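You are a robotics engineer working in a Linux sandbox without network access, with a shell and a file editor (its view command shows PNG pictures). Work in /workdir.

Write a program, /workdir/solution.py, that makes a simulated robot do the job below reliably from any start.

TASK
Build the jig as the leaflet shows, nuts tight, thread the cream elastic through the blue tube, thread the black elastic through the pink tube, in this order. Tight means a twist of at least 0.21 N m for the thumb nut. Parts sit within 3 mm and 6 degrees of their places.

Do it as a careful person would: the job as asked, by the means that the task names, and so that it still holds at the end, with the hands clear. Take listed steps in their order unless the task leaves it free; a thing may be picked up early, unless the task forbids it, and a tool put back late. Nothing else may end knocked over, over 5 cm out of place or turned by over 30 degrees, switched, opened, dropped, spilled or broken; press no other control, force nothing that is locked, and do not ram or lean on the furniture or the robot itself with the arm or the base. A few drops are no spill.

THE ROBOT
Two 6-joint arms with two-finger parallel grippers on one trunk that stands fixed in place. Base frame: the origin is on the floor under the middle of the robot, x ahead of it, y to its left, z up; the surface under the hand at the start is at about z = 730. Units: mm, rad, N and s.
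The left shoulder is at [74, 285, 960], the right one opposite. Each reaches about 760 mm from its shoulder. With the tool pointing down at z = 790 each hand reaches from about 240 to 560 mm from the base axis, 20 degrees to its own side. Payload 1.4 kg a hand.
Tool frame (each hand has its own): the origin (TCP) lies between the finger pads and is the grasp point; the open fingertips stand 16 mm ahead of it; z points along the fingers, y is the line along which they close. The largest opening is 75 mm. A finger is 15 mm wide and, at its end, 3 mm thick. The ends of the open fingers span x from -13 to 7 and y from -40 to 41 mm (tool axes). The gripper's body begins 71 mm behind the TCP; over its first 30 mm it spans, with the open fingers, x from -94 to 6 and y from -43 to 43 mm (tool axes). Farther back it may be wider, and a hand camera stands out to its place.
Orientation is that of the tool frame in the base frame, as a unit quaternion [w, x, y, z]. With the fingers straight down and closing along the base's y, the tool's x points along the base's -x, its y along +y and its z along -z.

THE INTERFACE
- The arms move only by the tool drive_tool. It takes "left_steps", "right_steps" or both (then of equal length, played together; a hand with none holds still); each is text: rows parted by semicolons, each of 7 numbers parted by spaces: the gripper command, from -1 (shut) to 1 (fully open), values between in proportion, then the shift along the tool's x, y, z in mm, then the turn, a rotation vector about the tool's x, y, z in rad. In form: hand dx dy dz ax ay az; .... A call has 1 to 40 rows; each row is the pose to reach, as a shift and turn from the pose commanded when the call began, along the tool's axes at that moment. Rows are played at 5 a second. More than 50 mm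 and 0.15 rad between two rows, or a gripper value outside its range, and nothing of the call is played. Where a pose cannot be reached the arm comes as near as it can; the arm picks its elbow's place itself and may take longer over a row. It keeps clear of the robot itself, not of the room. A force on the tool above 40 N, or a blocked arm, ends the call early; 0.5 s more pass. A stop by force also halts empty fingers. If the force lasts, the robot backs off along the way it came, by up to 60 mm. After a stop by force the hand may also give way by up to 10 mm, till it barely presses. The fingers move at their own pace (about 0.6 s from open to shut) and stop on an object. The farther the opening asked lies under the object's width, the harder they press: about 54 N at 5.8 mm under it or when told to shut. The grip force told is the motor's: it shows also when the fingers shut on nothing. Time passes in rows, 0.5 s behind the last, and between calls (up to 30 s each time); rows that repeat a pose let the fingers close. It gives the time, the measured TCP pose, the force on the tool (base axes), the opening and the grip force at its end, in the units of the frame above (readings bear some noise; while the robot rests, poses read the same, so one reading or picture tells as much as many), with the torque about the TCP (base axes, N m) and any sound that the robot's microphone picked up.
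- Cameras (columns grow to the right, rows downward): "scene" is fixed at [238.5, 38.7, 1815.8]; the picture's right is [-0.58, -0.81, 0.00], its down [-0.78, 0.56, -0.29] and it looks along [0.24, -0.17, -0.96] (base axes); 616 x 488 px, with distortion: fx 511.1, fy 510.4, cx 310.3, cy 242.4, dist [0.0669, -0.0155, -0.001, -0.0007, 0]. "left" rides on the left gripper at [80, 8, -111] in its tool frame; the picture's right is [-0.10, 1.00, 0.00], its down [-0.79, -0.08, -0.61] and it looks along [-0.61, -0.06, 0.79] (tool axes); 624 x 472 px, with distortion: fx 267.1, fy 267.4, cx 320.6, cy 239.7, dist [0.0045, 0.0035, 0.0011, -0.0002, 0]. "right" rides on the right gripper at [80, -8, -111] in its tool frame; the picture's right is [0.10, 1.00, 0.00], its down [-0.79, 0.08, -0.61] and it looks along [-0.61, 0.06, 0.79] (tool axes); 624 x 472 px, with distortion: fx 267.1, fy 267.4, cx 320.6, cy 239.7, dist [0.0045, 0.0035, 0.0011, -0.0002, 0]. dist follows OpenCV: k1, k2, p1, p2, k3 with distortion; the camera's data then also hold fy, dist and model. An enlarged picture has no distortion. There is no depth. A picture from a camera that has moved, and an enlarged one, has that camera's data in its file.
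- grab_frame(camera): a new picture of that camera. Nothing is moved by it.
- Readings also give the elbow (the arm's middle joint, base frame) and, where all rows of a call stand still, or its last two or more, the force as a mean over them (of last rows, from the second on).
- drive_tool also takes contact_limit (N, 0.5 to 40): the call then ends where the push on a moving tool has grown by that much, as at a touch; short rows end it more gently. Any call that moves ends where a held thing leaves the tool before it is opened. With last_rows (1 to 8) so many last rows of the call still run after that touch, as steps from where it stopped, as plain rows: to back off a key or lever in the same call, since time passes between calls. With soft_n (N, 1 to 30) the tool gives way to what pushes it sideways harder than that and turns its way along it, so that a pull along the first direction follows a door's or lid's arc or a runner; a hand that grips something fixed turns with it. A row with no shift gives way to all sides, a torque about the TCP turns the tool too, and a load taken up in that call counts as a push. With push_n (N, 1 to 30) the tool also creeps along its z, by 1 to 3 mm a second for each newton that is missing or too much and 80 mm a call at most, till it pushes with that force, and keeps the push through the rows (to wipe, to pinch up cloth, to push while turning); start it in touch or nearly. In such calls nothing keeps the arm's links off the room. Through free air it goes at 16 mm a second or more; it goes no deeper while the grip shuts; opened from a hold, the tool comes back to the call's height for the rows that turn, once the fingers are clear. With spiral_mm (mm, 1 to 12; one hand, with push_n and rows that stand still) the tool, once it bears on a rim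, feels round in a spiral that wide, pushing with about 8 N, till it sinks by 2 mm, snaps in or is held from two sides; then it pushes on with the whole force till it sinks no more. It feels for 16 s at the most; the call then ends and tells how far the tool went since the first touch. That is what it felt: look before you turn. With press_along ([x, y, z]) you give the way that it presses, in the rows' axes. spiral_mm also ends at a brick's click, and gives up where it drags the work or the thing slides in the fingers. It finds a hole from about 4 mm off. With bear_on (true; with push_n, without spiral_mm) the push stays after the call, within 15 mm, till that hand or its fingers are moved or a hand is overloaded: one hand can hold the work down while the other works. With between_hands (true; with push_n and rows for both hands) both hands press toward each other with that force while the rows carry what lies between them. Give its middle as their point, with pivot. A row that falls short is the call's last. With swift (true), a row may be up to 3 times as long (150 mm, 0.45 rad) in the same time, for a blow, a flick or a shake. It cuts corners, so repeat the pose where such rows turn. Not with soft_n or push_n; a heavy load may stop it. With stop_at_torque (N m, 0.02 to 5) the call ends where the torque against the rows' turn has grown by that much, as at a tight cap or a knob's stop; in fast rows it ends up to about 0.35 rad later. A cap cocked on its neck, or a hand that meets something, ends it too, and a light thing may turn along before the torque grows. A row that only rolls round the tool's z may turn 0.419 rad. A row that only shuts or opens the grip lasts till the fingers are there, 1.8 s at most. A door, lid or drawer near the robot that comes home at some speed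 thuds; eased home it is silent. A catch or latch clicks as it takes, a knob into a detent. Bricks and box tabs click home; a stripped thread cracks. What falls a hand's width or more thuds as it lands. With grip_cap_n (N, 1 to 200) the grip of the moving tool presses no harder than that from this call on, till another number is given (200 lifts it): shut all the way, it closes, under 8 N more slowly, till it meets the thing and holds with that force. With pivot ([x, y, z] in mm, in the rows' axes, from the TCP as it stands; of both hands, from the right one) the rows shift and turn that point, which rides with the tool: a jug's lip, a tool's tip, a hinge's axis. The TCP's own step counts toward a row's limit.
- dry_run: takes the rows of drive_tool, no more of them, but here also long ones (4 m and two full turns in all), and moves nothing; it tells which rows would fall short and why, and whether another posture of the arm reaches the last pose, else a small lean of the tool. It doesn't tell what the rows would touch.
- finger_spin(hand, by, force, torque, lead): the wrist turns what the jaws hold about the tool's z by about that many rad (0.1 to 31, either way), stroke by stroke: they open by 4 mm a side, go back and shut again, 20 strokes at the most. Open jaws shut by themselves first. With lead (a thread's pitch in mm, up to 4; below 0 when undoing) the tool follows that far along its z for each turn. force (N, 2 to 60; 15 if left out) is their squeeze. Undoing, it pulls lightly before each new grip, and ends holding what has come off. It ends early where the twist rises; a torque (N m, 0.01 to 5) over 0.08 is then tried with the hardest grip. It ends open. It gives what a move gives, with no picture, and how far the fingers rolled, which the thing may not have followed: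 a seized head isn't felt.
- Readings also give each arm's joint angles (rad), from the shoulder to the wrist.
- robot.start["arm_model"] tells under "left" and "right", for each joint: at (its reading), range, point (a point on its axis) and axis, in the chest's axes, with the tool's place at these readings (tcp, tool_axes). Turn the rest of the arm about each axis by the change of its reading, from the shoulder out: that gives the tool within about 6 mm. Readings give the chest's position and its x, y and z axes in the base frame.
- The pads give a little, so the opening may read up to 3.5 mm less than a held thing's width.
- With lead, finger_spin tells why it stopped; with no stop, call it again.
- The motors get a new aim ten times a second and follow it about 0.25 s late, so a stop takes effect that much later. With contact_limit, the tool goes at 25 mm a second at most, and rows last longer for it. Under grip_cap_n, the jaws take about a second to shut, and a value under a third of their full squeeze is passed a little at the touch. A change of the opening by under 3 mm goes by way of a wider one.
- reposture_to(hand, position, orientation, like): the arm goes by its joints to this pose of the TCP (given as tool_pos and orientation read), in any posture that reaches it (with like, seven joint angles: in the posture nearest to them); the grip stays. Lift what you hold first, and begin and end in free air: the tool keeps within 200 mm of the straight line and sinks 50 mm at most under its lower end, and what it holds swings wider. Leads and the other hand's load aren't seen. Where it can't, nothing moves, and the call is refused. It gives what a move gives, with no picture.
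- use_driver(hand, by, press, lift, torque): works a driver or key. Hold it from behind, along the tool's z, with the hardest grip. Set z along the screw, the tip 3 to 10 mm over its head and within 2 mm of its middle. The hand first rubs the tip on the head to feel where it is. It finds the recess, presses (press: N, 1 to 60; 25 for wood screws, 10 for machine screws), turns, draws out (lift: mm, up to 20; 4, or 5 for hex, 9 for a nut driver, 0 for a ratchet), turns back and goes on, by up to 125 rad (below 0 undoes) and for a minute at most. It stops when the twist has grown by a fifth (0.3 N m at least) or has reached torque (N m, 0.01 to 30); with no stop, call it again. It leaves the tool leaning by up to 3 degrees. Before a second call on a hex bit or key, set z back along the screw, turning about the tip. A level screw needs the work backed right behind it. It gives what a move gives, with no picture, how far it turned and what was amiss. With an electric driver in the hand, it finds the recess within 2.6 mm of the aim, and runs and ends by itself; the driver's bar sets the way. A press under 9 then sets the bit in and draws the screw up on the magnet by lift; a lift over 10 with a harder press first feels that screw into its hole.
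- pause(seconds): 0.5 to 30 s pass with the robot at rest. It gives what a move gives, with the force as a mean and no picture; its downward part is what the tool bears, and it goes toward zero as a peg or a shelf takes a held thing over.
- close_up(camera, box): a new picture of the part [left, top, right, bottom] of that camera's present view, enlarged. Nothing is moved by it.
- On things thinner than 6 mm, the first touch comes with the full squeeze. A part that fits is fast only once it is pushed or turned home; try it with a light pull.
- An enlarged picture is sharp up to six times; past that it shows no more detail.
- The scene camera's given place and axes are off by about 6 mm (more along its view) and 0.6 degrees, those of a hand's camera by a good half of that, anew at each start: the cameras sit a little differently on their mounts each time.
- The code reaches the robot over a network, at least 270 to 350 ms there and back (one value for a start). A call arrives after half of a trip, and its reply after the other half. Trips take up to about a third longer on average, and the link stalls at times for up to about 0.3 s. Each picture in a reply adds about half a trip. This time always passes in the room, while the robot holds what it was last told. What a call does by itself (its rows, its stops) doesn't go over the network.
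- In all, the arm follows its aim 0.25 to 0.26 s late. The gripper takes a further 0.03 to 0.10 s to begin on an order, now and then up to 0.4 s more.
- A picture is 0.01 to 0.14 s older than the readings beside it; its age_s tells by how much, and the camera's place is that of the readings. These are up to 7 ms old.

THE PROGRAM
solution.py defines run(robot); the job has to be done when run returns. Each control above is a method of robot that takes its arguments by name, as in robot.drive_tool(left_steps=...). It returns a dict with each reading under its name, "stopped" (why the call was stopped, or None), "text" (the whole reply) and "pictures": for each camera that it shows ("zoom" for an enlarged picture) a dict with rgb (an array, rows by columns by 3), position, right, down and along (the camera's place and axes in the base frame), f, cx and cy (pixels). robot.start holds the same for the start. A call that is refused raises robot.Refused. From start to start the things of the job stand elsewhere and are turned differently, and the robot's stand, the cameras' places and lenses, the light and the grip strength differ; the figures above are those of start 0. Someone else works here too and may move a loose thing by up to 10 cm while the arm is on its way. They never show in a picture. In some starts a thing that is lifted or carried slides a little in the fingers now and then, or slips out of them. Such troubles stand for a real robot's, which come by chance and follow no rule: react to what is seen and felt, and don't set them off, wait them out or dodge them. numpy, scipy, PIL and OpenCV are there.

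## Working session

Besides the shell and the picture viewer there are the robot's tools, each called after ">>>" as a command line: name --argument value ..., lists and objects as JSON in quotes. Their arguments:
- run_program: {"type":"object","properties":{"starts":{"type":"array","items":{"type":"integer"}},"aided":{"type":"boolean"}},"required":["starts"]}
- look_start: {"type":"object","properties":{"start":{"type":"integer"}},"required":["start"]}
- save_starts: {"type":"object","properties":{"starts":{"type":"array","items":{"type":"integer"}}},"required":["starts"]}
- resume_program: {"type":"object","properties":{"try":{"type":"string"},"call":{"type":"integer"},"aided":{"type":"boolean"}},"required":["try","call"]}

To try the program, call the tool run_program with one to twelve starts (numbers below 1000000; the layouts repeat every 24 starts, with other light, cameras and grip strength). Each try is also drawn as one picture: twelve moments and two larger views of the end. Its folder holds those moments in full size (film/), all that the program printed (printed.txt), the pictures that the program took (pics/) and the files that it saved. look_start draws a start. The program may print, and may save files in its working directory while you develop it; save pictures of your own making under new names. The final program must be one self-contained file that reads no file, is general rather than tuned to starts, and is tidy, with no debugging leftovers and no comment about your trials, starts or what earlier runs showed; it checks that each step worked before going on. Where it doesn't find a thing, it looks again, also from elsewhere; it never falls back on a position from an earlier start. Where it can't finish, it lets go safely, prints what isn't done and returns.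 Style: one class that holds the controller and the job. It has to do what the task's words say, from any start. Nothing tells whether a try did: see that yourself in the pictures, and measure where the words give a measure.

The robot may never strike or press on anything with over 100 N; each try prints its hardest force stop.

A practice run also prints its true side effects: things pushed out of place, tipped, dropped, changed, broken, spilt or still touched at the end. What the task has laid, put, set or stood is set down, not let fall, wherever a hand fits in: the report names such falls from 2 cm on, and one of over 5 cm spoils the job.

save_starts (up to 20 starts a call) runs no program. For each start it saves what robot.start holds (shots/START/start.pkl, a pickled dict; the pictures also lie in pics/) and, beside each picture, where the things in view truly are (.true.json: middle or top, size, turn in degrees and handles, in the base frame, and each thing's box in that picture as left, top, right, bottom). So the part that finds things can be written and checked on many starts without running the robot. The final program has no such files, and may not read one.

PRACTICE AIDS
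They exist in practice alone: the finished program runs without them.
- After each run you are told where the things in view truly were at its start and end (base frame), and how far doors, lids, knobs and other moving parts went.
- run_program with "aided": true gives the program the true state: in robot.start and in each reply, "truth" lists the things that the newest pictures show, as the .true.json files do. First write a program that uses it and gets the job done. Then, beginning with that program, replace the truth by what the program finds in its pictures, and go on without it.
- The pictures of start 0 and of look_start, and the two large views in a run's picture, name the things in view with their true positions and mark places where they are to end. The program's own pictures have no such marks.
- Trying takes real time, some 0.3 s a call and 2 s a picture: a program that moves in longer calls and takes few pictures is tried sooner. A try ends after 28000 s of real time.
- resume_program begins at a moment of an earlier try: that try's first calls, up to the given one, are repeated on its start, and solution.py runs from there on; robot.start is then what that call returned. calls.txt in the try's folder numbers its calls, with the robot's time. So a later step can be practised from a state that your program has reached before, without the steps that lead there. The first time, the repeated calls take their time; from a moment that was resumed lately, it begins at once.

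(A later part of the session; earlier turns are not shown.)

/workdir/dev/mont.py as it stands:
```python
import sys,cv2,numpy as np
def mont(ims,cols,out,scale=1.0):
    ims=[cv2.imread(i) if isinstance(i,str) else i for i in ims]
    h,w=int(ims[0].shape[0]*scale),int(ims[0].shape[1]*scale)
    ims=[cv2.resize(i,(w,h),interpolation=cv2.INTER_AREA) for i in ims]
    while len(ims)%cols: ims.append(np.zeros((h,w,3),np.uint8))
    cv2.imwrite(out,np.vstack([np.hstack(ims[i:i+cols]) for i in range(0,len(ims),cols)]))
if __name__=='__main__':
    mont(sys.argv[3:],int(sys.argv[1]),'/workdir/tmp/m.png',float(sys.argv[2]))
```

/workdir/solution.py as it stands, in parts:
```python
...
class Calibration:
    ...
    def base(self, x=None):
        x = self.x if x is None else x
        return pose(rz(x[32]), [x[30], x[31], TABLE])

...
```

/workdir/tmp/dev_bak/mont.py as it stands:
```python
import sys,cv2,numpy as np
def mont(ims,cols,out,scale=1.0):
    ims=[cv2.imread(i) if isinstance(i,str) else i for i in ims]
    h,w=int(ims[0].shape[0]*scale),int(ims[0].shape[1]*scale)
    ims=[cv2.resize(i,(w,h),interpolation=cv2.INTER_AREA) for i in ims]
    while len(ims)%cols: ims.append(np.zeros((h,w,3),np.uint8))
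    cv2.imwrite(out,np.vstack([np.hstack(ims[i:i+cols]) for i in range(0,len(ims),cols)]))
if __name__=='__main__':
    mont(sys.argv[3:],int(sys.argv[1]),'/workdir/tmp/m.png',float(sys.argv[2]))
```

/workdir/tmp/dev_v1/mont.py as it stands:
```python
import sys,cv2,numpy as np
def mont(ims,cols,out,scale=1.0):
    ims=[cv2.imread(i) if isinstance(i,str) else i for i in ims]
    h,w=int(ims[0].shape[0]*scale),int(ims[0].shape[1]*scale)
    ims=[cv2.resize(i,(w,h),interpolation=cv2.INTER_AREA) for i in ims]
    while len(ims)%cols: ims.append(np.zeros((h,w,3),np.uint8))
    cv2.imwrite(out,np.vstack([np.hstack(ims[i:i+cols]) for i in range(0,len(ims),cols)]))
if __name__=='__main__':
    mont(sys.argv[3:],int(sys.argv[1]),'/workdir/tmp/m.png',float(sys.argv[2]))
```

>>> run_program --starts '[72,73,74,75,76,77,78,79,80,81,82,83]'

```text
start 72: the program ran to its end; ended at 1698 s after 773 calls; force stops 0; side effects: none; picture: runs/043_start72/film.png
truly, at the start (base frame, mm): jig base middle [534.0, -174.0, 782.0], turned -151.0 degrees; bunched blue tube middle [587.0, -451.0, 754.0], turned -43.0 degrees; guide pipe middle [247.0, -346.0, 774.0], turned -130.0 degrees; clamp bar middle [340.0, -414.0, 736.0], turned -99.0 degrees; bunched pink tube middle [327.0, -129.0, 754.0], turned -94.0 degrees; guide pipe middle [534.0, -318.0, 774.0], turned -155.0 degrees; clamp bar middle [311.0, -485.0, 736.0], turned 121.0 degrees; thumb nut middle [442.0, -593.0, 738.0], turned -88.0 degrees; thumb nut middle [408.0, -327.0, 738.0], turned 112.0 degrees; cream elastic middle [367.0, 186.0, 732.0]; blue tube top [587.0, -451.0, 754.0], turned -43.0 degrees; black elastic middle [459.0, 275.0, 731.0]; pink tube top [327.0, -129.0, 754.0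], turned -94.0 degrees; bodkin middle [303.0, 64.0, 732.0], turned -108.0 degrees; bodkin middle [461.0, 136.0, 732.0], turned -80.0 degrees
truly, at the end (base frame, mm): jig base middle [474.0, -126.0, 782.0], turned 94.0 degrees; bunched blue tube middle [518.0, -122.0, 787.0], turned 4.0 degrees; guide pipe middle [429.0, -128.0, 787.0], turned -176.0 degrees; clamp bar middle [470.0, -92.0, 805.0], turned -85.0 degrees; bunched pink tube middle [429.0, -129.0, 787.0], turned -176.0 degrees; guide pipe middle [518.0, -121.0, 787.0], turned -176.0 degrees; clamp bar middle [475.0, -161.0, 805.0], turned 95.0 degrees; thumb nut middle [476.0, -160.0, 819.0], turned 85.0 degrees; thumb nut middle [471.0, -91.0, 819.0], turned -92.0 degrees; cream elastic middle [517.0, -118.0, 764.0]; blue tube top [518.0, -122.0, 787.0], turned 4.0 degrees; black elastic middle [433.0, -127.0, 762.0]; pink tube top [429.0, -129.0, 787.0], turned -176.0 degrees; bodkin middle [448.0, -297.0, 732.0], turned -87.0 degrees; bodkin middle [534.0, -294.0, 739.0], turned -86.0 degrees
the cream elastic's bodkin couldn't be taken up
the cream elastic's bodkin couldn't be taken up
The jig is built and threaded.

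start 73: the program ran to its end; ended at 1307 s after 591 calls; force stops 0; side effects: none; picture: runs/043_start73/film.png
truly, at the start (base frame, mm): jig base middle [516.0, -152.0, 782.0], turned 83.0 degrees; bunched blue tube middle [399.0, -437.0, 754.0], turned 166.0 degrees; guide pipe middle [517.0, -313.0, 774.0], turned 157.0 degrees; clamp bar middle [705.0, -375.0, 736.0], turned -150.0 degrees; bunched pink tube middle [432.0, -343.0, 754.0], turned -30.0 degrees; guide pipe middle [417.0, -574.0, 774.0], turned -44.0 degrees; clamp bar middle [594.0, -488.0, 736.0], turned -68.0 degrees; thumb nut middle [682.0, -133.0, 738.0], turned 172.0 degrees; thumb nut middle [608.0, -302.0, 738.0], turned 50.0 degrees; cream elastic middle [421.0, 253.0, 732.0]; blue tube top [399.0, -437.0, 754.0], turned 166.0 degrees; black elastic middle [600.0, 189.0, 732.0]; pink tube top [432.0, -343.0, 754.0], turned -30.0 degrees; bodkin middle [410.0, 115.0, 732.0], turned -85.0 degrees; bodkin middle [559.0, 56.0, 732.0], turned -98.0 degrees; kettle lid middle [-86.0, -721.0, 1075.0], turned to -0.0 degrees (shut 0.0, open 82.0)
truly, at the end (base frame, mm): jig base middle [432.0, -129.0, 782.0], turned 94.0 degrees; bunched blue tube middle [477.0, -124.0, 788.0], turned 4.0 degrees; guide pipe middle [476.0, -124.0, 787.0], turned -176.0 degrees; clamp bar middle [435.0, -164.0, 805.0], turned -85.0 degrees; bunched pink tube middle [387.0, -130.0, 788.0], turned 4.0 degrees; guide pipe middle [387.0, -131.0, 787.0], turned 4.0 degrees; clamp bar middle [429.0, -95.0, 805.0], turned 94.0 degrees; thumb nut middle [434.0, -163.0, 819.0], turned 51.0 degrees; thumb nut middle [429.0, -94.0, 819.0], turned -170.0 degrees; cream elastic middle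 [479.0, -119.0, 764.0]; blue tube top [477.0, -124.0, 788.0], turned 4.0 degrees; black elastic middle [391.0, -129.0, 764.0]; pink tube top [387.0, -130.0, 788.0], turned 4.0 degrees; bodkin middle [401.0, -304.0, 740.0], turned -86.0 degrees; bodkin middle [494.0, -296.0, 743.0], turned -86.0 degrees
truly, parts that move: kettle lid turns from 0 (shut) to 82 (open) degrees: -0 at the start, -0 to -0 on the way, -0 at the end
the clamp bar slipped out of the fingers
The jig is built and threaded.

start 74: the program ran to its end; ended at 1389 s after 601 calls; force stops 0; side effects: none; picture: runs/043_start74/film.png
truly, at the start (base frame, mm): jig base middle [571.0, -138.0, 782.0], turned 11.0 degrees; bunched blue tube middle [548.0, -446.0, 754.0], turned -93.0 degrees; guide pipe middle [348.0, -274.0, 774.0], turned 97.0 degrees; clamp bar middle [386.0, -441.0, 736.0], turned -171.0 degrees; bunched pink tube middle [555.0, -328.0, 754.0], turned 9.0 degrees; guide pipe middle [470.0, -403.0, 774.0], turned 106.0 degrees; clamp bar middle [442.0, -289.0, 736.0], turned 127.0 degrees; thumb nut middle [323.0, -65.0, 738.0], turned 99.0 degrees; thumb nut middle [371.0, -594.0, 738.0], turned 152.0 degrees; cream elastic middle [427.0, 233.0, 730.0]; blue tube top [548.0, -446.0, 754.0], turned -93.0 degrees; black elastic middle [484.0, 213.0, 732.0]; pink tube top [555.0, -328.0, 754.0], turned 9.0 degrees; bodkin middle [372.0, 106.0, 732.0], turned -104.0 degrees; bodkin middle [474.0, 75.0, 743.0], turned -85.0 degrees
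truly, at the end (base frame, mm): jig base middle [457.0, -164.0, 782.0], turned 96.0 degrees; bunched blue tube middle [502.0, -158.0, 787.0], turned -174.0 degrees; guide pipe middle [502.0, -158.0, 787.0], turned -174.0 degrees; clamp bar middle [461.0, -198.0, 805.0], turned -84.0 degrees; bunched pink tube middle [412.0, -167.0, 788.0], turned 6.0 degrees; guide pipe middle [412.0, -168.0, 787.0], turned -174.0 degrees; clamp bar middle [453.0, -131.0, 805.0], turned 96.0 degrees; thumb nut middle [454.0, -130.0, 819.0], turned -144.0 degrees; thumb nut middle [461.0, -198.0, 819.0], turned -47.0 degrees; cream elastic middle [503.0, -154.0, 764.0]; blue tube top [502.0, -158.0, 787.0], turned -174.0 degrees; black elastic middle [416.0, -163.0, 763.0]; pink tube top [412.0, -167.0, 788.0], turned 6.0 degrees; bodkin middle [434.0, -339.0, 740.0], turned -84.0 degrees; bodkin middle [523.0, -330.0, 744.0], turned -84.0 degrees
The jig is built and threaded.

start 75: the program ran to its end; ended at 1419 s after 613 calls; force stops 0; side effects: none; picture: runs/043_start75/film.png
truly, at the start (base frame, mm): jig base middle [548.0, -140.0, 782.0], turned -90.0 degrees; bunched blue tube middle [362.0, -124.0, 754.0], turned -165.0 degrees; guide pipe middle [664.0, -516.0, 774.0], turned -163.0 degrees; clamp bar middle [538.0, -296.0, 736.0], turned -80.0 degrees; bunched pink tube middle [374.0, -339.0, 754.0], turned 128.0 degrees; guide pipe middle [342.0, -444.0, 774.0], turned 17.0 degrees; clamp bar middle [379.0, -566.0, 736.0], turned -37.0 degrees; thumb nut middle [683.0, -263.0, 738.0], turned -35.0 degrees; thumb nut middle [350.0, -261.0, 738.0], turned 105.0 degrees; cream elastic middle [431.0, 220.0, 732.0]; blue tube top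 [362.0, -124.0, 754.0], turned -165.0 degrees; black elastic middle [536.0, 233.0, 732.0]; pink tube top [374.0, -339.0, 754.0], turned 128.0 degrees; bodkin middle [395.0, 86.0, 732.0], turned -95.0 degrees; bodkin middle [590.0, 106.0, 732.0], turned -57.0 degrees
truly, at the end (base frame, mm): jig base middle [440.0, -143.0, 782.0], turned 98.0 degrees; bunched blue tube middle [484.0, -138.0, 787.0], turned -172.0 degrees; guide pipe middle [395.0, -148.0, 787.0], turned -172.0 degrees; clamp bar middle [444.0, -176.0, 805.0], turned -82.0 degrees; bunched pink tube middle [396.0, -147.0, 788.0], turned 8.0 degrees; guide pipe middle [484.0, -136.0, 787.0], turned 8.0 degrees; clamp bar middle [434.0, -108.0, 805.0], turned 98.0 degrees; thumb nut middle [444.0, -177.0, 819.0], turned 69.0 degrees; thumb nut middle [435.0, -109.0, 819.0], turned -15.0 degrees; cream elastic middle [487.0, -131.0, 763.0]; blue tube top [484.0, -138.0, 787.0], turned -172.0 degrees; black elastic middle [399.0, -140.0, 764.0]; pink tube top [396.0, -147.0, 788.0], turned 8.0 degrees; bodkin middle [423.0, -315.0, 744.0], turned -82.0 degrees; bodkin middle [513.0, -306.0, 744.0], turned -82.0 degrees
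The jig is built and threaded.

start 76: the program ran to its end; ended at 1435 s after 626 calls; force stops 0; side effects: none; picture: runs/043_start76/film.png
truly, at the start (base frame, mm): jig base middle [542.0, -175.0, 782.0], turned -105.0 degrees; bunched blue tube middle [299.0, -341.0, 754.0], turned -57.0 degrees; guide pipe middle [446.0, -338.0, 774.0], turned -127.0 degrees; clamp bar middle [277.0, -170.0, 736.0], turned 169.0 degrees; bunched pink tube middle [352.0, -594.0, 754.0], turned -79.0 degrees; guide pipe middle [272.0, -268.0, 774.0], turned -5.0 degrees; clamp bar middle [565.0, -412.0, 736.0], turned 90.0 degrees; thumb nut middle [710.0, -283.0, 738.0], turned 94.0 degrees; thumb nut middle [377.0, -87.0, 738.0], turned 161.0 degrees; cream elastic middle [347.0, 293.0, 726.0]; blue tube top [299.0, -341.0, 754.0], turned -57.0 degrees; black elastic middle [518.0, 236.0, 732.0]; pink tube top [352.0, -594.0, 754.0], turned -79.0 degrees; bodkin middle [334.0, 157.0, 740.0], turned -87.0 degrees; bodkin middle [491.0, 99.0, 732.0], turned -92.0 degrees
truly, at the end (base frame, mm): jig base middle [408.0, -139.0, 782.0], turned 97.0 degrees; bunched blue tube middle [452.0, -132.0, 788.0], turned -173.0 degrees; guide pipe middle [363.0, -144.0, 787.0], turned 7.0 degrees; clamp bar middle [403.0, -106.0, 805.0], turned 98.0 degrees; bunched pink tube middle [363.0, -144.0, 787.0], turned 7.0 degrees; guide pipe middle [452.0, -133.0, 787.0], turned -173.0 degrees; clamp bar middle [413.0, -172.0, 805.0], turned 98.0 degrees; thumb nut middle [412.0, -173.0, 819.0], turned -3.0 degrees; thumb nut middle [403.0, -105.0, 819.0], turned 44.0 degrees; cream elastic middle [454.0, -126.0, 764.0]; blue tube top [452.0, -132.0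, 788.0], turned -173.0 degrees; black elastic middle [367.0, -139.0, 764.0]; pink tube top [363.0, -144.0, 787.0], turned 7.0 degrees; bodkin middle [385.0, -314.0, 742.0], turned -83.0 degrees; bodkin middle [476.0, -302.0, 744.0], turned -82.0 degrees
The jig is built and threaded.

start 77: the program ran to its end; ended at 1235 s after 524 calls; force stops 0; side effects: none; picture: runs/043_start77/film.png
truly, at the start (base frame, mm): jig base middle [427.0, -220.0, 782.0], turned -75.0 degrees; bunched blue tube middle [574.0, -617.0, 754.0], turned -112.0 degrees; guide pipe middle [694.0, -333.0, 774.0], turned 129.0 degrees; clamp bar middle [398.0, -519.0, 736.0], turned -59.0 degrees; bunched pink tube middle [691.0, -495.0, 754.0], turned 137.0 degrees; guide pipe middle [468.0, -360.0, 774.0], turned 56.0 degrees; clamp bar middle [271.0, -274.0, 736.0], turned -1.0 degrees; thumb nut middle [309.0, -404.0, 738.0], turned -157.0 degrees; thumb nut middle [365.0, -403.0, 738.0], turned 163.0 degrees; cream elastic middle [385.0, 184.0, 732.0]; blue tube top [574.0, -617.0, 754.0], turned -112.0 degrees; black elastic middle [514.0, 168.0, 732.0]; pink tube top [691.0, -495.0, 754.0], turned 137.0 degrees; bodkin middle [367.0, 47.0, 732.0], turned -88.0 degrees; bodkin middle [501.0, 30.0, 732.0], turned -88.0 degrees; kettle base middle [-132.0, -770.0, 871.0], turned 180.0 degrees
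truly, at the end (base frame, mm): jig base middle [427.0, -220.0, 782.0], turned -75.0 degrees; bunched blue tube middle [383.0, -233.0, 787.0], turned 15.0 degrees; guide pipe middle [470.0, -210.0, 787.0], turned -165.0 degrees; clamp bar middle [419.0, -188.0, 805.0], turned -75.0 degrees; bunched pink tube middle [471.0, -210.0, 788.0], turned -165.0 degrees; guide pipe middle [383.0, -233.0, 787.0], turned 15.0 degrees; clamp bar middle [435.0, -254.0, 805.0], turned -74.0 degrees; thumb nut middle [435.0, -254.0, 819.0], turned 45.0 degrees; thumb nut middle [418.0, -187.0, 819.0], turned -29.0 degrees; cream elastic middle [387.0, -228.0, 763.0]; blue tube top [383.0, -233.0, 787.0], turned 15.0 degrees; black elastic middle [474.0, -208.0, 763.0]; pink tube top [471.0, -210.0, 788.0], turned -165.0 degrees; bodkin middle [433.0, -398.0, 742.0], turned -75.0 degrees; bodkin middle [518.0, -372.0, 732.0], turned -75.0 degrees
The jig is built and threaded.

start 78: the program ran to its end; ended at 1291 s after 549 calls; force stops 0; side effects: none; picture: runs/043_start78/film.png
truly, at the start (base frame, mm): jig base middle [513.0, -216.0, 782.0], turned -84.0 degrees; bunched blue tube middle [448.0, -480.0, 754.0], turned 27.0 degrees; guide pipe middle [393.0, -257.0, 774.0], turned -134.0 degrees; clamp bar middle [507.0, -582.0, 736.0], turned -43.0 degrees; bunched pink tube middle [662.0, -80.0, 754.0], turned -106.0 degrees; guide pipe middle [384.0, -570.0, 774.0], turned -111.0 degrees; clamp bar middle [651.0, -371.0, 736.0], turned 164.0 degrees; thumb nut middle [427.0, -332.0, 738.0], turned -29.0 degrees; thumb nut middle [650.0, -265.0, 738.0], turned -32.0 degrees; cream elastic middle [576.0, 260.0, 663.0]; blue tube top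 [448.0, -480.0, 754.0], turned 27.0 degrees; black elastic middle [547.0, 167.0, 733.0]; pink tube top [662.0, -80.0, 754.0], turned -106.0 degrees; bodkin middle [529.0, 30.0, 744.0], turned -88.0 degrees; bodkin middle [566.0, 134.0, 735.0], turned -93.0 degrees
truly, at the end (base frame, mm): jig base middle [396.0, -213.0, 782.0], turned -82.0 degrees; bunched blue tube middle [352.0, -221.0, 788.0], turned 8.0 degrees; guide pipe middle [352.0, -220.0, 787.0], turned 8.0 degrees; clamp bar middle [400.0, -247.0, 805.0], turned 99.0 degrees; bunched pink tube middle [441.0, -209.0, 787.0], turned -172.0 degrees; guide pipe middle [441.0, -208.0, 787.0], turned 8.0 degrees; clamp bar middle [391.0, -179.0, 805.0], turned 99.0 degrees; thumb nut middle [401.0, -247.0, 819.0], turned 157.0 degrees; thumb nut middle [391.0, -179.0, 819.0], turned -169.0 degrees; cream elastic middle [356.0, -216.0, 762.0]; blue tube top [352.0, -221.0, 788.0], turned 8.0 degrees; black elastic middle [445.0, -201.0, 764.0]; pink tube top [441.0, -209.0, 787.0], turned -172.0 degrees; bodkin middle [380.0, -383.0, 732.0], turned -81.0 degrees; bodkin middle [469.0, -376.0, 744.0], turned -83.0 degrees
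The jig is built and threaded.

start 79: the program ran to its end; ended at 1339 s after 584 calls; force stops 0; side effects: none; picture: runs/043_start79/film.png
truly, at the start (base frame, mm): jig base middle [510.0, -168.0, 782.0], turned -173.0 degrees; bunched blue tube middle [330.0, -195.0, 754.0], turned -97.0 degrees; guide pipe middle [291.0, -472.0, 774.0], turned -46.0 degrees; clamp bar middle [641.0, -302.0, 736.0], turned 159.0 degrees; bunched pink tube middle [626.0, -422.0, 754.0], turned 117.0 degrees; guide pipe middle [579.0, -303.0, 774.0], turned -127.0 degrees; clamp bar middle [353.0, -554.0, 736.0], turned 73.0 degrees; thumb nut middle [451.0, -421.0, 738.0], turned -67.0 degrees; thumb nut middle [696.0, -422.0, 738.0], turned 165.0 degrees; cream elastic middle [397.0, 180.0, 732.0]; blue tube top [330.0, -195.0, 754.0], turned -97.0 degrees; black elastic middle [595.0, 190.0, 732.0]; pink tube top [626.0, -422.0, 754.0], turned 117.0 degrees; bodkin middle [347.0, 51.0, 732.0], turned -101.0 degrees; bodkin middle [532.0, 67.0, 732.0], turned -108.0 degrees
truly, at the end (base frame, mm): jig base middle [455.0, -155.0, 782.0], turned 96.0 degrees; bunched blue tube middle [499.0, -149.0, 788.0], turned -174.0 degrees; guide pipe middle [411.0, -158.0, 787.0], turned 6.0 degrees; clamp bar middle [459.0, -189.0, 805.0], turned 96.0 degrees; bunched pink tube middle [411.0, -158.0, 788.0], turned 6.0 degrees; guide pipe middle [500.0, -149.0, 787.0], turned -174.0 degrees; clamp bar middle [451.0, -121.0, 805.0], turned 96.0 degrees; thumb nut middle [452.0, -120.0, 819.0], turned 99.0 degrees; thumb nut middle [459.0, -189.0, 819.0], turned 70.0 degrees; cream elastic middle [503.0, -144.0, 764.0]; blue tube top [499.0,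 -149.0, 788.0], turned -174.0 degrees; black elastic middle [416.0, -156.0, 764.0]; pink tube top [411.0, -158.0, 788.0], turned 6.0 degrees; bodkin middle [435.0, -331.0, 742.0], turned -84.0 degrees; bodkin middle [523.0, -321.0, 746.0], turned -84.0 degrees
The jig is built and threaded.

start 80: the program ran to its end; ended at 1363 s after 574 calls; force stops 0; side effects: none; picture: runs/043_start80/film.png
truly, at the start (base frame, mm): jig base middle [614.0, -125.0, 782.0], turned -104.0 degrees; bunched blue tube middle [437.0, -118.0, 754.0], turned 146.0 degrees; guide pipe middle [628.0, -408.0, 774.0], turned 103.0 degrees; clamp bar middle [582.0, -588.0, 736.0], turned 117.0 degrees; bunched pink tube middle [441.0, -300.0, 754.0], turned -121.0 degrees; guide pipe middle [367.0, -331.0, 774.0], turned 112.0 degrees; clamp bar middle [413.0, -497.0, 736.0], turned 120.0 degrees; thumb nut middle [529.0, -474.0, 738.0], turned 167.0 degrees; thumb nut middle [506.0, -404.0, 738.0], turned 148.0 degrees; cream elastic middle [478.0, 211.0, 732.0]; blue tube top [437.0, -118.0, 754.0], turned 146.0 degrees; black elastic middle [649.0, 171.0, 732.0]; pink tube top [441.0, -300.0, 754.0], turned -121.0 degrees; bodkin middle [410.0, 90.0, 732.0], turned -110.0 degrees; kettle base middle [-82.0, -720.0, 871.0], turned 180.0 degrees; bodkin middle [583.0, 49.0, 732.0], turned -109.0 degrees
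truly, at the end (base frame, mm): jig base middle [391.0, -181.0, 782.0], turned -75.0 degrees; bunched blue tube middle [348.0, -194.0, 788.0], turned -165.0 degrees; guide pipe middle [435.0, -170.0, 787.0], turned 15.0 degrees; clamp bar middle [382.0, -148.0, 805.0], turned 106.0 degrees; bunched pink tube middle [434.0, -169.0, 788.0], turned -165.0 degrees; guide pipe middle [348.0, -194.0, 787.0], turned -165.0 degrees; clamp bar middle [401.0, -214.0, 805.0], turned 105.0 degrees; thumb nut middle [382.0, -147.0, 819.0], turned -56.0 degrees; thumb nut middle [400.0, -214.0, 819.0], turned -87.0 degrees; cream elastic middle [352.0, -187.0, 764.0]; blue tube top [348.0, -194.0, 788.0], turned -165.0 degrees; black elastic middle [438.0, -164.0, 763.0]; pink tube top [434.0, -169.0, 788.0], turned -165.0 degrees; bodkin middle [397.0, -358.0, 745.0], turned -74.0 degrees; bodkin middle [485.0, -333.0, 741.0], turned -74.0 degrees
The jig is built and threaded.

start 81: the program ran to its end; ended at 1356 s after 576 calls; force stops 0; side effects: none; picture: runs/043_start81/film.png
truly, at the start (base frame, mm): jig base middle [541.0, -177.0, 782.0], turned 92.0 degrees; bunched blue tube middle [586.0, -386.0, 754.0], turned 31.0 degrees; guide pipe middle [621.0, -288.0, 774.0], turned 103.0 degrees; clamp bar middle [389.0, -423.0, 736.0], turned -167.0 degrees; bunched pink tube middle [365.0, -208.0, 754.0], turned -152.0 degrees; guide pipe middle [436.0, -277.0, 774.0], turned -64.0 degrees; clamp bar middle [619.0, -501.0, 736.0], turned 108.0 degrees; thumb nut middle [534.0, -304.0, 738.0], turned -19.0 degrees; thumb nut middle [390.0, -144.0, 738.0], turned 98.0 degrees; cream elastic middle [432.0, 257.0, 732.0]; blue tube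 top [586.0, -386.0, 754.0], turned 31.0 degrees; black elastic middle [533.0, 224.0, 732.0]; pink tube top [365.0, -208.0, 754.0], turned -152.0 degrees; bodkin middle [434.0, 119.0, 743.0], turned -80.0 degrees; bodkin middle [565.0, 88.0, 732.0], turned -68.0 degrees; kettle base middle [-82.0, -720.0, 871.0], turned 180.0 degrees
truly, at the end (base frame, mm): jig base middle [432.0, -137.0, 782.0], turned 94.0 degrees; bunched blue tube middle [477.0, -134.0, 787.0], turned -176.0 degrees; guide pipe middle [387.0, -139.0, 787.0], turned 4.0 degrees; clamp bar middle [429.0, -103.0, 805.0], turned -86.0 degrees; bunched pink tube middle [387.0, -138.0, 787.0], turned 4.0 degrees; guide pipe middle [477.0, -133.0, 787.0], turned 4.0 degrees; clamp bar middle [434.0, -171.0, 805.0], turned 94.0 degrees; thumb nut middle [434.0, -171.0, 819.0], turned 154.0 degrees; thumb nut middle [430.0, -102.0, 819.0], turned -177.0 degrees; cream elastic middle [480.0, -127.0, 763.0]; blue tube top [477.0, -134.0, 787.0], turned -176.0 degrees; black elastic middle [392.0, -135.0, 764.0]; pink tube top [387.0, -138.0, 787.0], turned 4.0 degrees; bodkin middle [403.0, -312.0, 741.0], turned -87.0 degrees; bodkin middle [490.0, -303.0, 741.0], turned -86.0 degrees
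truly, parts that move: kettle lid turns from 0 (shut) to 82 (open) degrees: -0 at the start, -0 to -0 on the way, -0 at the end
The jig is built and threaded.

start 82: the program ran to its end; ended at 1387 s after 592 calls; force stops 0; side effects: none; picture: runs/043_start82/film.png
truly, at the start (base frame, mm): jig base middle [551.0, -114.0, 782.0], turned 78.0 degrees; bunched blue tube middle [491.0, -453.0, 754.0], turned 104.0 degrees; guide pipe middle [403.0, -605.0, 774.0], turned 127.0 degrees; clamp bar middle [351.0, -500.0, 736.0], turned 85.0 degrees; bunched pink tube middle [513.0, -273.0, 754.0], turned -165.0 degrees; guide pipe middle [612.0, -376.0, 774.0], turned -75.0 degrees; clamp bar middle [598.0, -539.0, 736.0], turned 74.0 degrees; thumb nut middle [387.0, -393.0, 738.0], turned -93.0 degrees; thumb nut middle [374.0, -273.0, 738.0], turned -43.0 degrees; cream elastic middle [406.0, 227.0, 732.0]; blue tube top [491.0, -453.0, 754.0], turned 104.0 degrees; black elastic middle [462.0, 290.0, 728.0]; pink tube top [513.0, -273.0, 754.0], turned -165.0 degrees; bodkin middle [358.0, 96.0, 732.0], turned -100.0 degrees; bodkin middle [471.0, 153.0, 740.0], turned -78.0 degrees
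truly, at the end (base frame, mm): jig base middle [441.0, -128.0, 782.0], turned 94.0 degrees; bunched blue tube middle [485.0, -124.0, 787.0], turned 4.0 degrees; guide pipe middle [486.0, -127.0, 787.0], turned -175.0 degrees; clamp bar middle [437.0, -95.0, 805.0], turned 95.0 degrees; bunched pink tube middle [395.0, -131.0, 788.0], turned 4.0 degrees; guide pipe middle [396.0, -132.0, 787.0], turned 4.0 degrees; clamp bar middle [443.0, -164.0, 805.0], turned 94.0 degrees; thumb nut middle [438.0, -94.0, 819.0], turned 97.0 degrees; thumb nut middle [443.0, -163.0, 819.0], turned 115.0 degrees; cream elastic middle [488.0, -116.0, 764.0]; blue tube top [485.0, -124.0, 787.0], turned 4.0 degrees; black elastic middle [400.0, -127.0, 763.0]; pink tube top [395.0, -131.0, 788.0], turned 4.0 degrees; bodkin middle [411.0, -304.0, 741.0], turned -86.0 degrees; bodkin middle [501.0, -294.0, 749.0], turned -85.0 degrees
the guide pipe slipped out of the fingers
the thumb nut slipped out of the fingers
The jig is built and threaded.

start 83: the program ran to its end; ended at 1188 s after 522 calls; force stops 0; side effects: none; picture: runs/043_start83/film.png
truly, at the start (base frame, mm): jig base middle [512.0, -167.0, 782.0], turned -169.0 degrees; bunched blue tube middle [527.0, -422.0, 754.0], turned 18.0 degrees; guide pipe middle [687.0, -293.0, 774.0], turned -178.0 degrees; clamp bar middle [378.0, -515.0, 736.0], turned 29.0 degrees; bunched pink tube middle [381.0, -331.0, 754.0], turned -156.0 degrees; guide pipe middle [609.0, -337.0, 774.0], turned 39.0 degrees; clamp bar middle [652.0, -423.0, 736.0], turned -89.0 degrees; thumb nut middle [547.0, -306.0, 738.0], turned -62.0 degrees; thumb nut middle [487.0, -522.0, 738.0], turned 126.0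 degrees; cream elastic middle [451.0, 217.0, 733.0]; blue tube top [527.0, -422.0, 754.0], turned 18.0 degrees; black elastic middle [605.0, 254.0, 732.0]; pink tube top [381.0, -331.0, 754.0], turned -156.0 degrees; bodkin middle [436.0, 80.0, 744.0], turned -87.0 degrees; bodkin middle [553.0, 127.0, 732.0], turned -97.0 degrees
truly, at the end (base frame, mm): jig base middle [428.0, -136.0, 782.0], turned 97.0 degrees; bunched blue tube middle [473.0, -129.0, 787.0], turned 7.0 degrees; guide pipe middle [384.0, -140.0, 787.0], turned -173.0 degrees; clamp bar middle [425.0, -102.0, 805.0], turned 97.0 degrees; bunched pink tube middle [384.0, -140.0, 788.0], turned -173.0 degrees; guide pipe middle [473.0, -129.0, 787.0], turned 7.0 degrees; clamp bar middle [433.0, -170.0, 805.0], turned -83.0 degrees; thumb nut middle [433.0, -170.0, 819.0], turned 39.0 degrees; thumb nut middle [424.0, -102.0, 819.0], turned -89.0 degrees; cream elastic middle [476.0, -125.0, 764.0]; blue tube top [473.0, -129.0, 787.0], turned 7.0 degrees; black elastic middle [388.0, -136.0, 764.0]; pink tube top [384.0, -140.0, 788.0], turned -173.0 degrees; bodkin middle [406.0, -312.0, 741.0], turned -83.0 degrees; bodkin middle [495.0, -301.0, 741.0], turned -83.0 degrees
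The jig is built and threaded.
```

```bash
cd /workdir; cmp solution.py tmp/final_v3.py && echo same; ls runs/043_start72; cat dev/at.py; tail -5 runs/043_start72/calls.txt | cut -c1-200
cat > tmp/chk.py <<'E'
import numpy as np
# start: base(x,y,yaw), blue, pink, pipes, bars(x,y,z,yaw), nuts, cream, black
R={
72:((474,-126,94),(518,-122,787),(429,-129,787),[(429,-128,787),(518,-121,787)],[(470,-92,805,-85),(475,-161,805,95)],[(476,-160,819),(471,-91,819)],(517,-118),(433,-127)),
73:((432,-129,94),(477,-124,788),(387,-130,788),[(476,-124,787),(387,-131,787)],[(435,-164,805,-85),(429,-95,805,94)],[(434,-163,819),(429,-94,819)],(479,-119),(391,-129)),
74:((457,-164,96),(502,-158,787),(412,-167,788),[(502,-158,787),(412,-168,787)],[(461,-198,805,-84),(453,-131,805,96)],[(454,-130,819),(461,-198,819)],(503,-154),(416,-163)),
75:((440,-143,98),(484,-138,787),(396,-147,788),[(395,-148,787),(484,-136,787)],[(444,-176,805,-82),(434,-108,805,98)],[(444,-177,819),(435,-109,819)],(487,-131),(399,-140)),
76:((408,-139,97),(452,-132,788),(363,-144,787),[(363,-144,787),(452,-133,787)],[(403,-106,805,98),(413,-172,805,98)],[(412,-173,819),(403,-105,819)],(454,-126),(367,-139)),
77:((427,-220,-75),(383,-233,787),(471,-210,788),[(470,-210,787),(383,-233,787)],[(419,-188,805,-75),(435,-254,805,-74)],[(435,-254,819),(418,-187,819)],(387,-228),(474,-208)),
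78:((396,-213,-82),(352,-221,788),(441,-209,787),[(352,-220,787),(441,-208,787)],[(400,-247,805,99),(391,-179,805,99)],[(401,-247,819),(391,-179,819)],(356,-216),(445,-201)),
79:((455,-155,96),(499,-149,788),(411,-158,788),[(411,-158,787),(500,-149,787)],[(459,-189,805,96),(451,-121,805,96)],[(452,-120,819),(459,-189,819)],(503,-144),(416,-156)),
80:((391,-181,-75),(348,-194,788),(434,-169,788),[(435,-170,787),(348,-194,787)],[(382,-148,805,106),(401,-214,805,105)],[(382,-147,819),(400,-214,819)],(352,-187),(438,-164)),
81:((432,-137,94),(477,-134,787),(387,-138,787),[(387,-139,787),(477,-133,787)],[(429,-103,805,-86),(434,-171,805,94)],[(434,-171,819),(430,-102,819)],(480,-127),(392,-135)),
82:((441,-128,94),(485,-124,787),(395,-131,788),[(486,-127,787),(396,-132,787)],[(437,-95,805,95),(443,-164,805,94)],[(438,-94,819),(443,-163,819)],(488,-116),(400,-127)),
83:((428,-136,97),(473,-129,787),(384,-140,788),[(384,-140,787),(473,-129,787)],[(425,-102,805,97),(433,-170,805,-83)],[(433,-170,819),(424,-102,819)],(476,-125),(388,-136)),
}
def check(R):
  for s,(B,blue,pink,pipes,bars,nuts,cream,black) in R.items():
    a=np.radians(B[2]); M=np.array([[np.cos(a),np.sin(a)],[-np.sin(a),np.cos(a)]])
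    L=lambda p: M@(np.array(p[:2],float)-B[:2])
    e=lambda p,t: np.linalg.norm(np.r_[L(p),p[2]-730]-t)
    out=[e(blue,(0,-45,58)),e(pink,(0,45,58))]+[e(p,(0,45*np.sign(L(p)[1]),57.5)) for p in pipes]+[e(p,(34.5*np.sign(L(p)[0]),0,76)) for p in bars]+[e(p,(34.5*np.sign(L(p)[0]),0,89.5)) for p in nuts]
    print(s,np.round(out,1),'bar deg',[round((p[3]-B[2]+90)%180-90) for p in bars],'cream',L(cream).round(),'black',L(black).round())
if __name__=='__main__': check(R)
E
python3 tmp/chk.py
```

```text
same
calls.txt
film
film.png
pics
printed.txt
solution.py
"""at.py run t0 t1 [cols] [scale] [every]: zoom pictures of a try between two robot times -> tmp/m.png"""
import sys,cv2,os,glob
sys.path.insert(0,'/workdir/dev')
from mont import mont
d='/workdir/runs/'+sys.argv[1]; t0,t1=map(float,sys.argv[2:4]); a=sys.argv[4:]+['4','0.5','1'][len(sys.argv)-4:]
F=sorted(glob.glob(d+'/pics/*_zoom.png'),key=lambda s:int(s.split('/')[-1].split('_')[0]))
C=[l.split() for l in open(d+'/calls.txt') if l.split()[3]=='close_up']; ims=[]
for i,(w,f) in enumerate(zip(C,F)):
    if t0<=float(w[1])<=t1:
        im=cv2.imread(f); cv2.putText(im,'v%d #%s %ss'%(i,w[0],w[1]),(4,462),0,0.9,(255,255,255),2); ims.append(im)
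ims=ims[::int(a[2])]; print(len(ims))
mont(ims,min(int(a[0]),len(ims)),'/workdir/tmp/m.png',float(a[1]))
769 1689.5 s close_up
770 1692.8 s drive_tool
771 1693.2 s close_up
772 1696.6 s drive_tool
773 1697.6 s drive_tool
72 [1.6 1.  1.2 2.1 1.9 1.8 0.8 1. ] bar deg [1, 1] cream [  5. -43.] black [ 2. 41.]
73 [1.9 2.1 2.1 1.2 1.3 1.2 0.8 1. ] bar deg [1, 0] cream [  7. -48.] black [ 3. 41.]
74 [1.7 1.7 1.4 0.9 1.1 1.7 0.8 0.7] bar deg [0, 0] cream [  5. -47.] black [ 5. 41.]
75 [1.7 2.3 1.4 1.1 1.7 1.8 1.  0.6] bar deg [0, 0] cream [  5. -48.] black [ 9. 40.]
76 [1.7 1.2 0.8 1.  1.8 1.8 0.6 1. ] bar deg [1, 1] cream [  7. -47.] black [ 5. 41.]
77 [1.8 1.7 1.8 1.5 1.9 1.5 1.3 0.6] bar deg [0, 1] cream [ -3. -41.] black [ 1. 49.]
78 [1.8 2.5 1.1 1.4 1.3 1.  0.6 0.6] bar deg [1, 1] cream [ -3. -40.] black [-5. 50.]
79 [1.5 1.9 1.9 1.4 1.1 1.1 1.  0.7] bar deg [0, 0] cream [  6. -49.] black [ 3. 39.]
80 [1.4 0.6 1.  1.5 1.1 1.5 0.8 0.6] bar deg [1, 0] cream [ -4. -39.] black [-4. 50.]
81 [1.  2.4 1.2 1.  1.2 1.2 0.8 0.9] bar deg [0, 0] cream [  7. -49.] black [ 5. 40.]
82 [1.6 1.1 2.2 1.  2.4 1.9 0.9 0.9] bar deg [1, 0] cream [  9. -48.] black [ 4. 41.]
83 [1.8 1.6 1.7 1.6 1.6 1.3 1.  0.6] bar deg [0, 0] cream [  5. -49.] black [ 5. 40.]
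```

View /workdir/runs/043_start72/film.png

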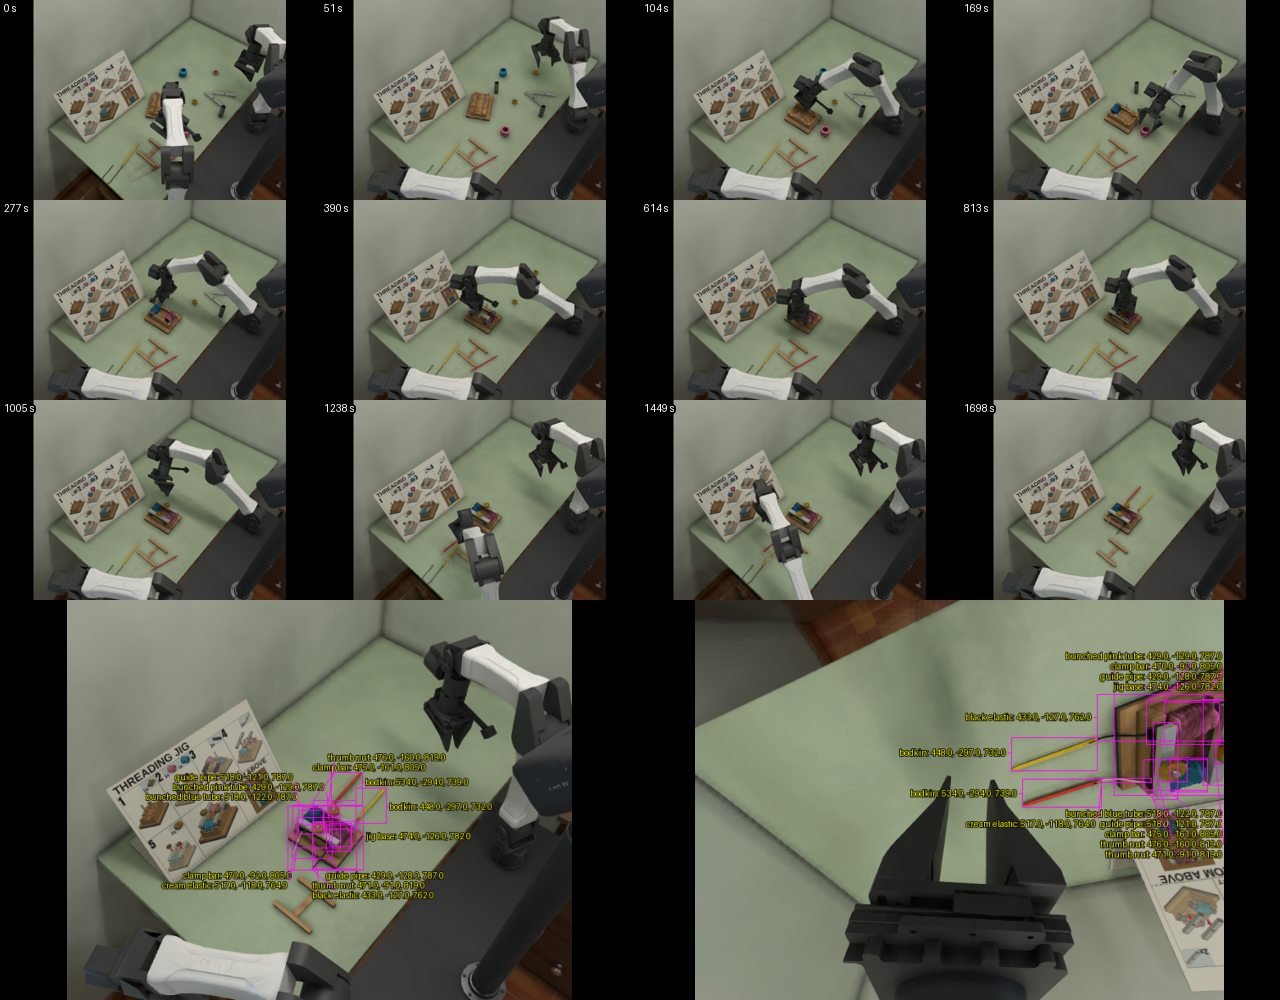

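```bash
cd /workdir; python3 dev/at.py 043_start72 1060 1240 6 0.42; cp tmp/m.png tmp/m1.png; python3 dev/at.py 043_start72 1240 1480 7 0.36
```

```text
41
60
```

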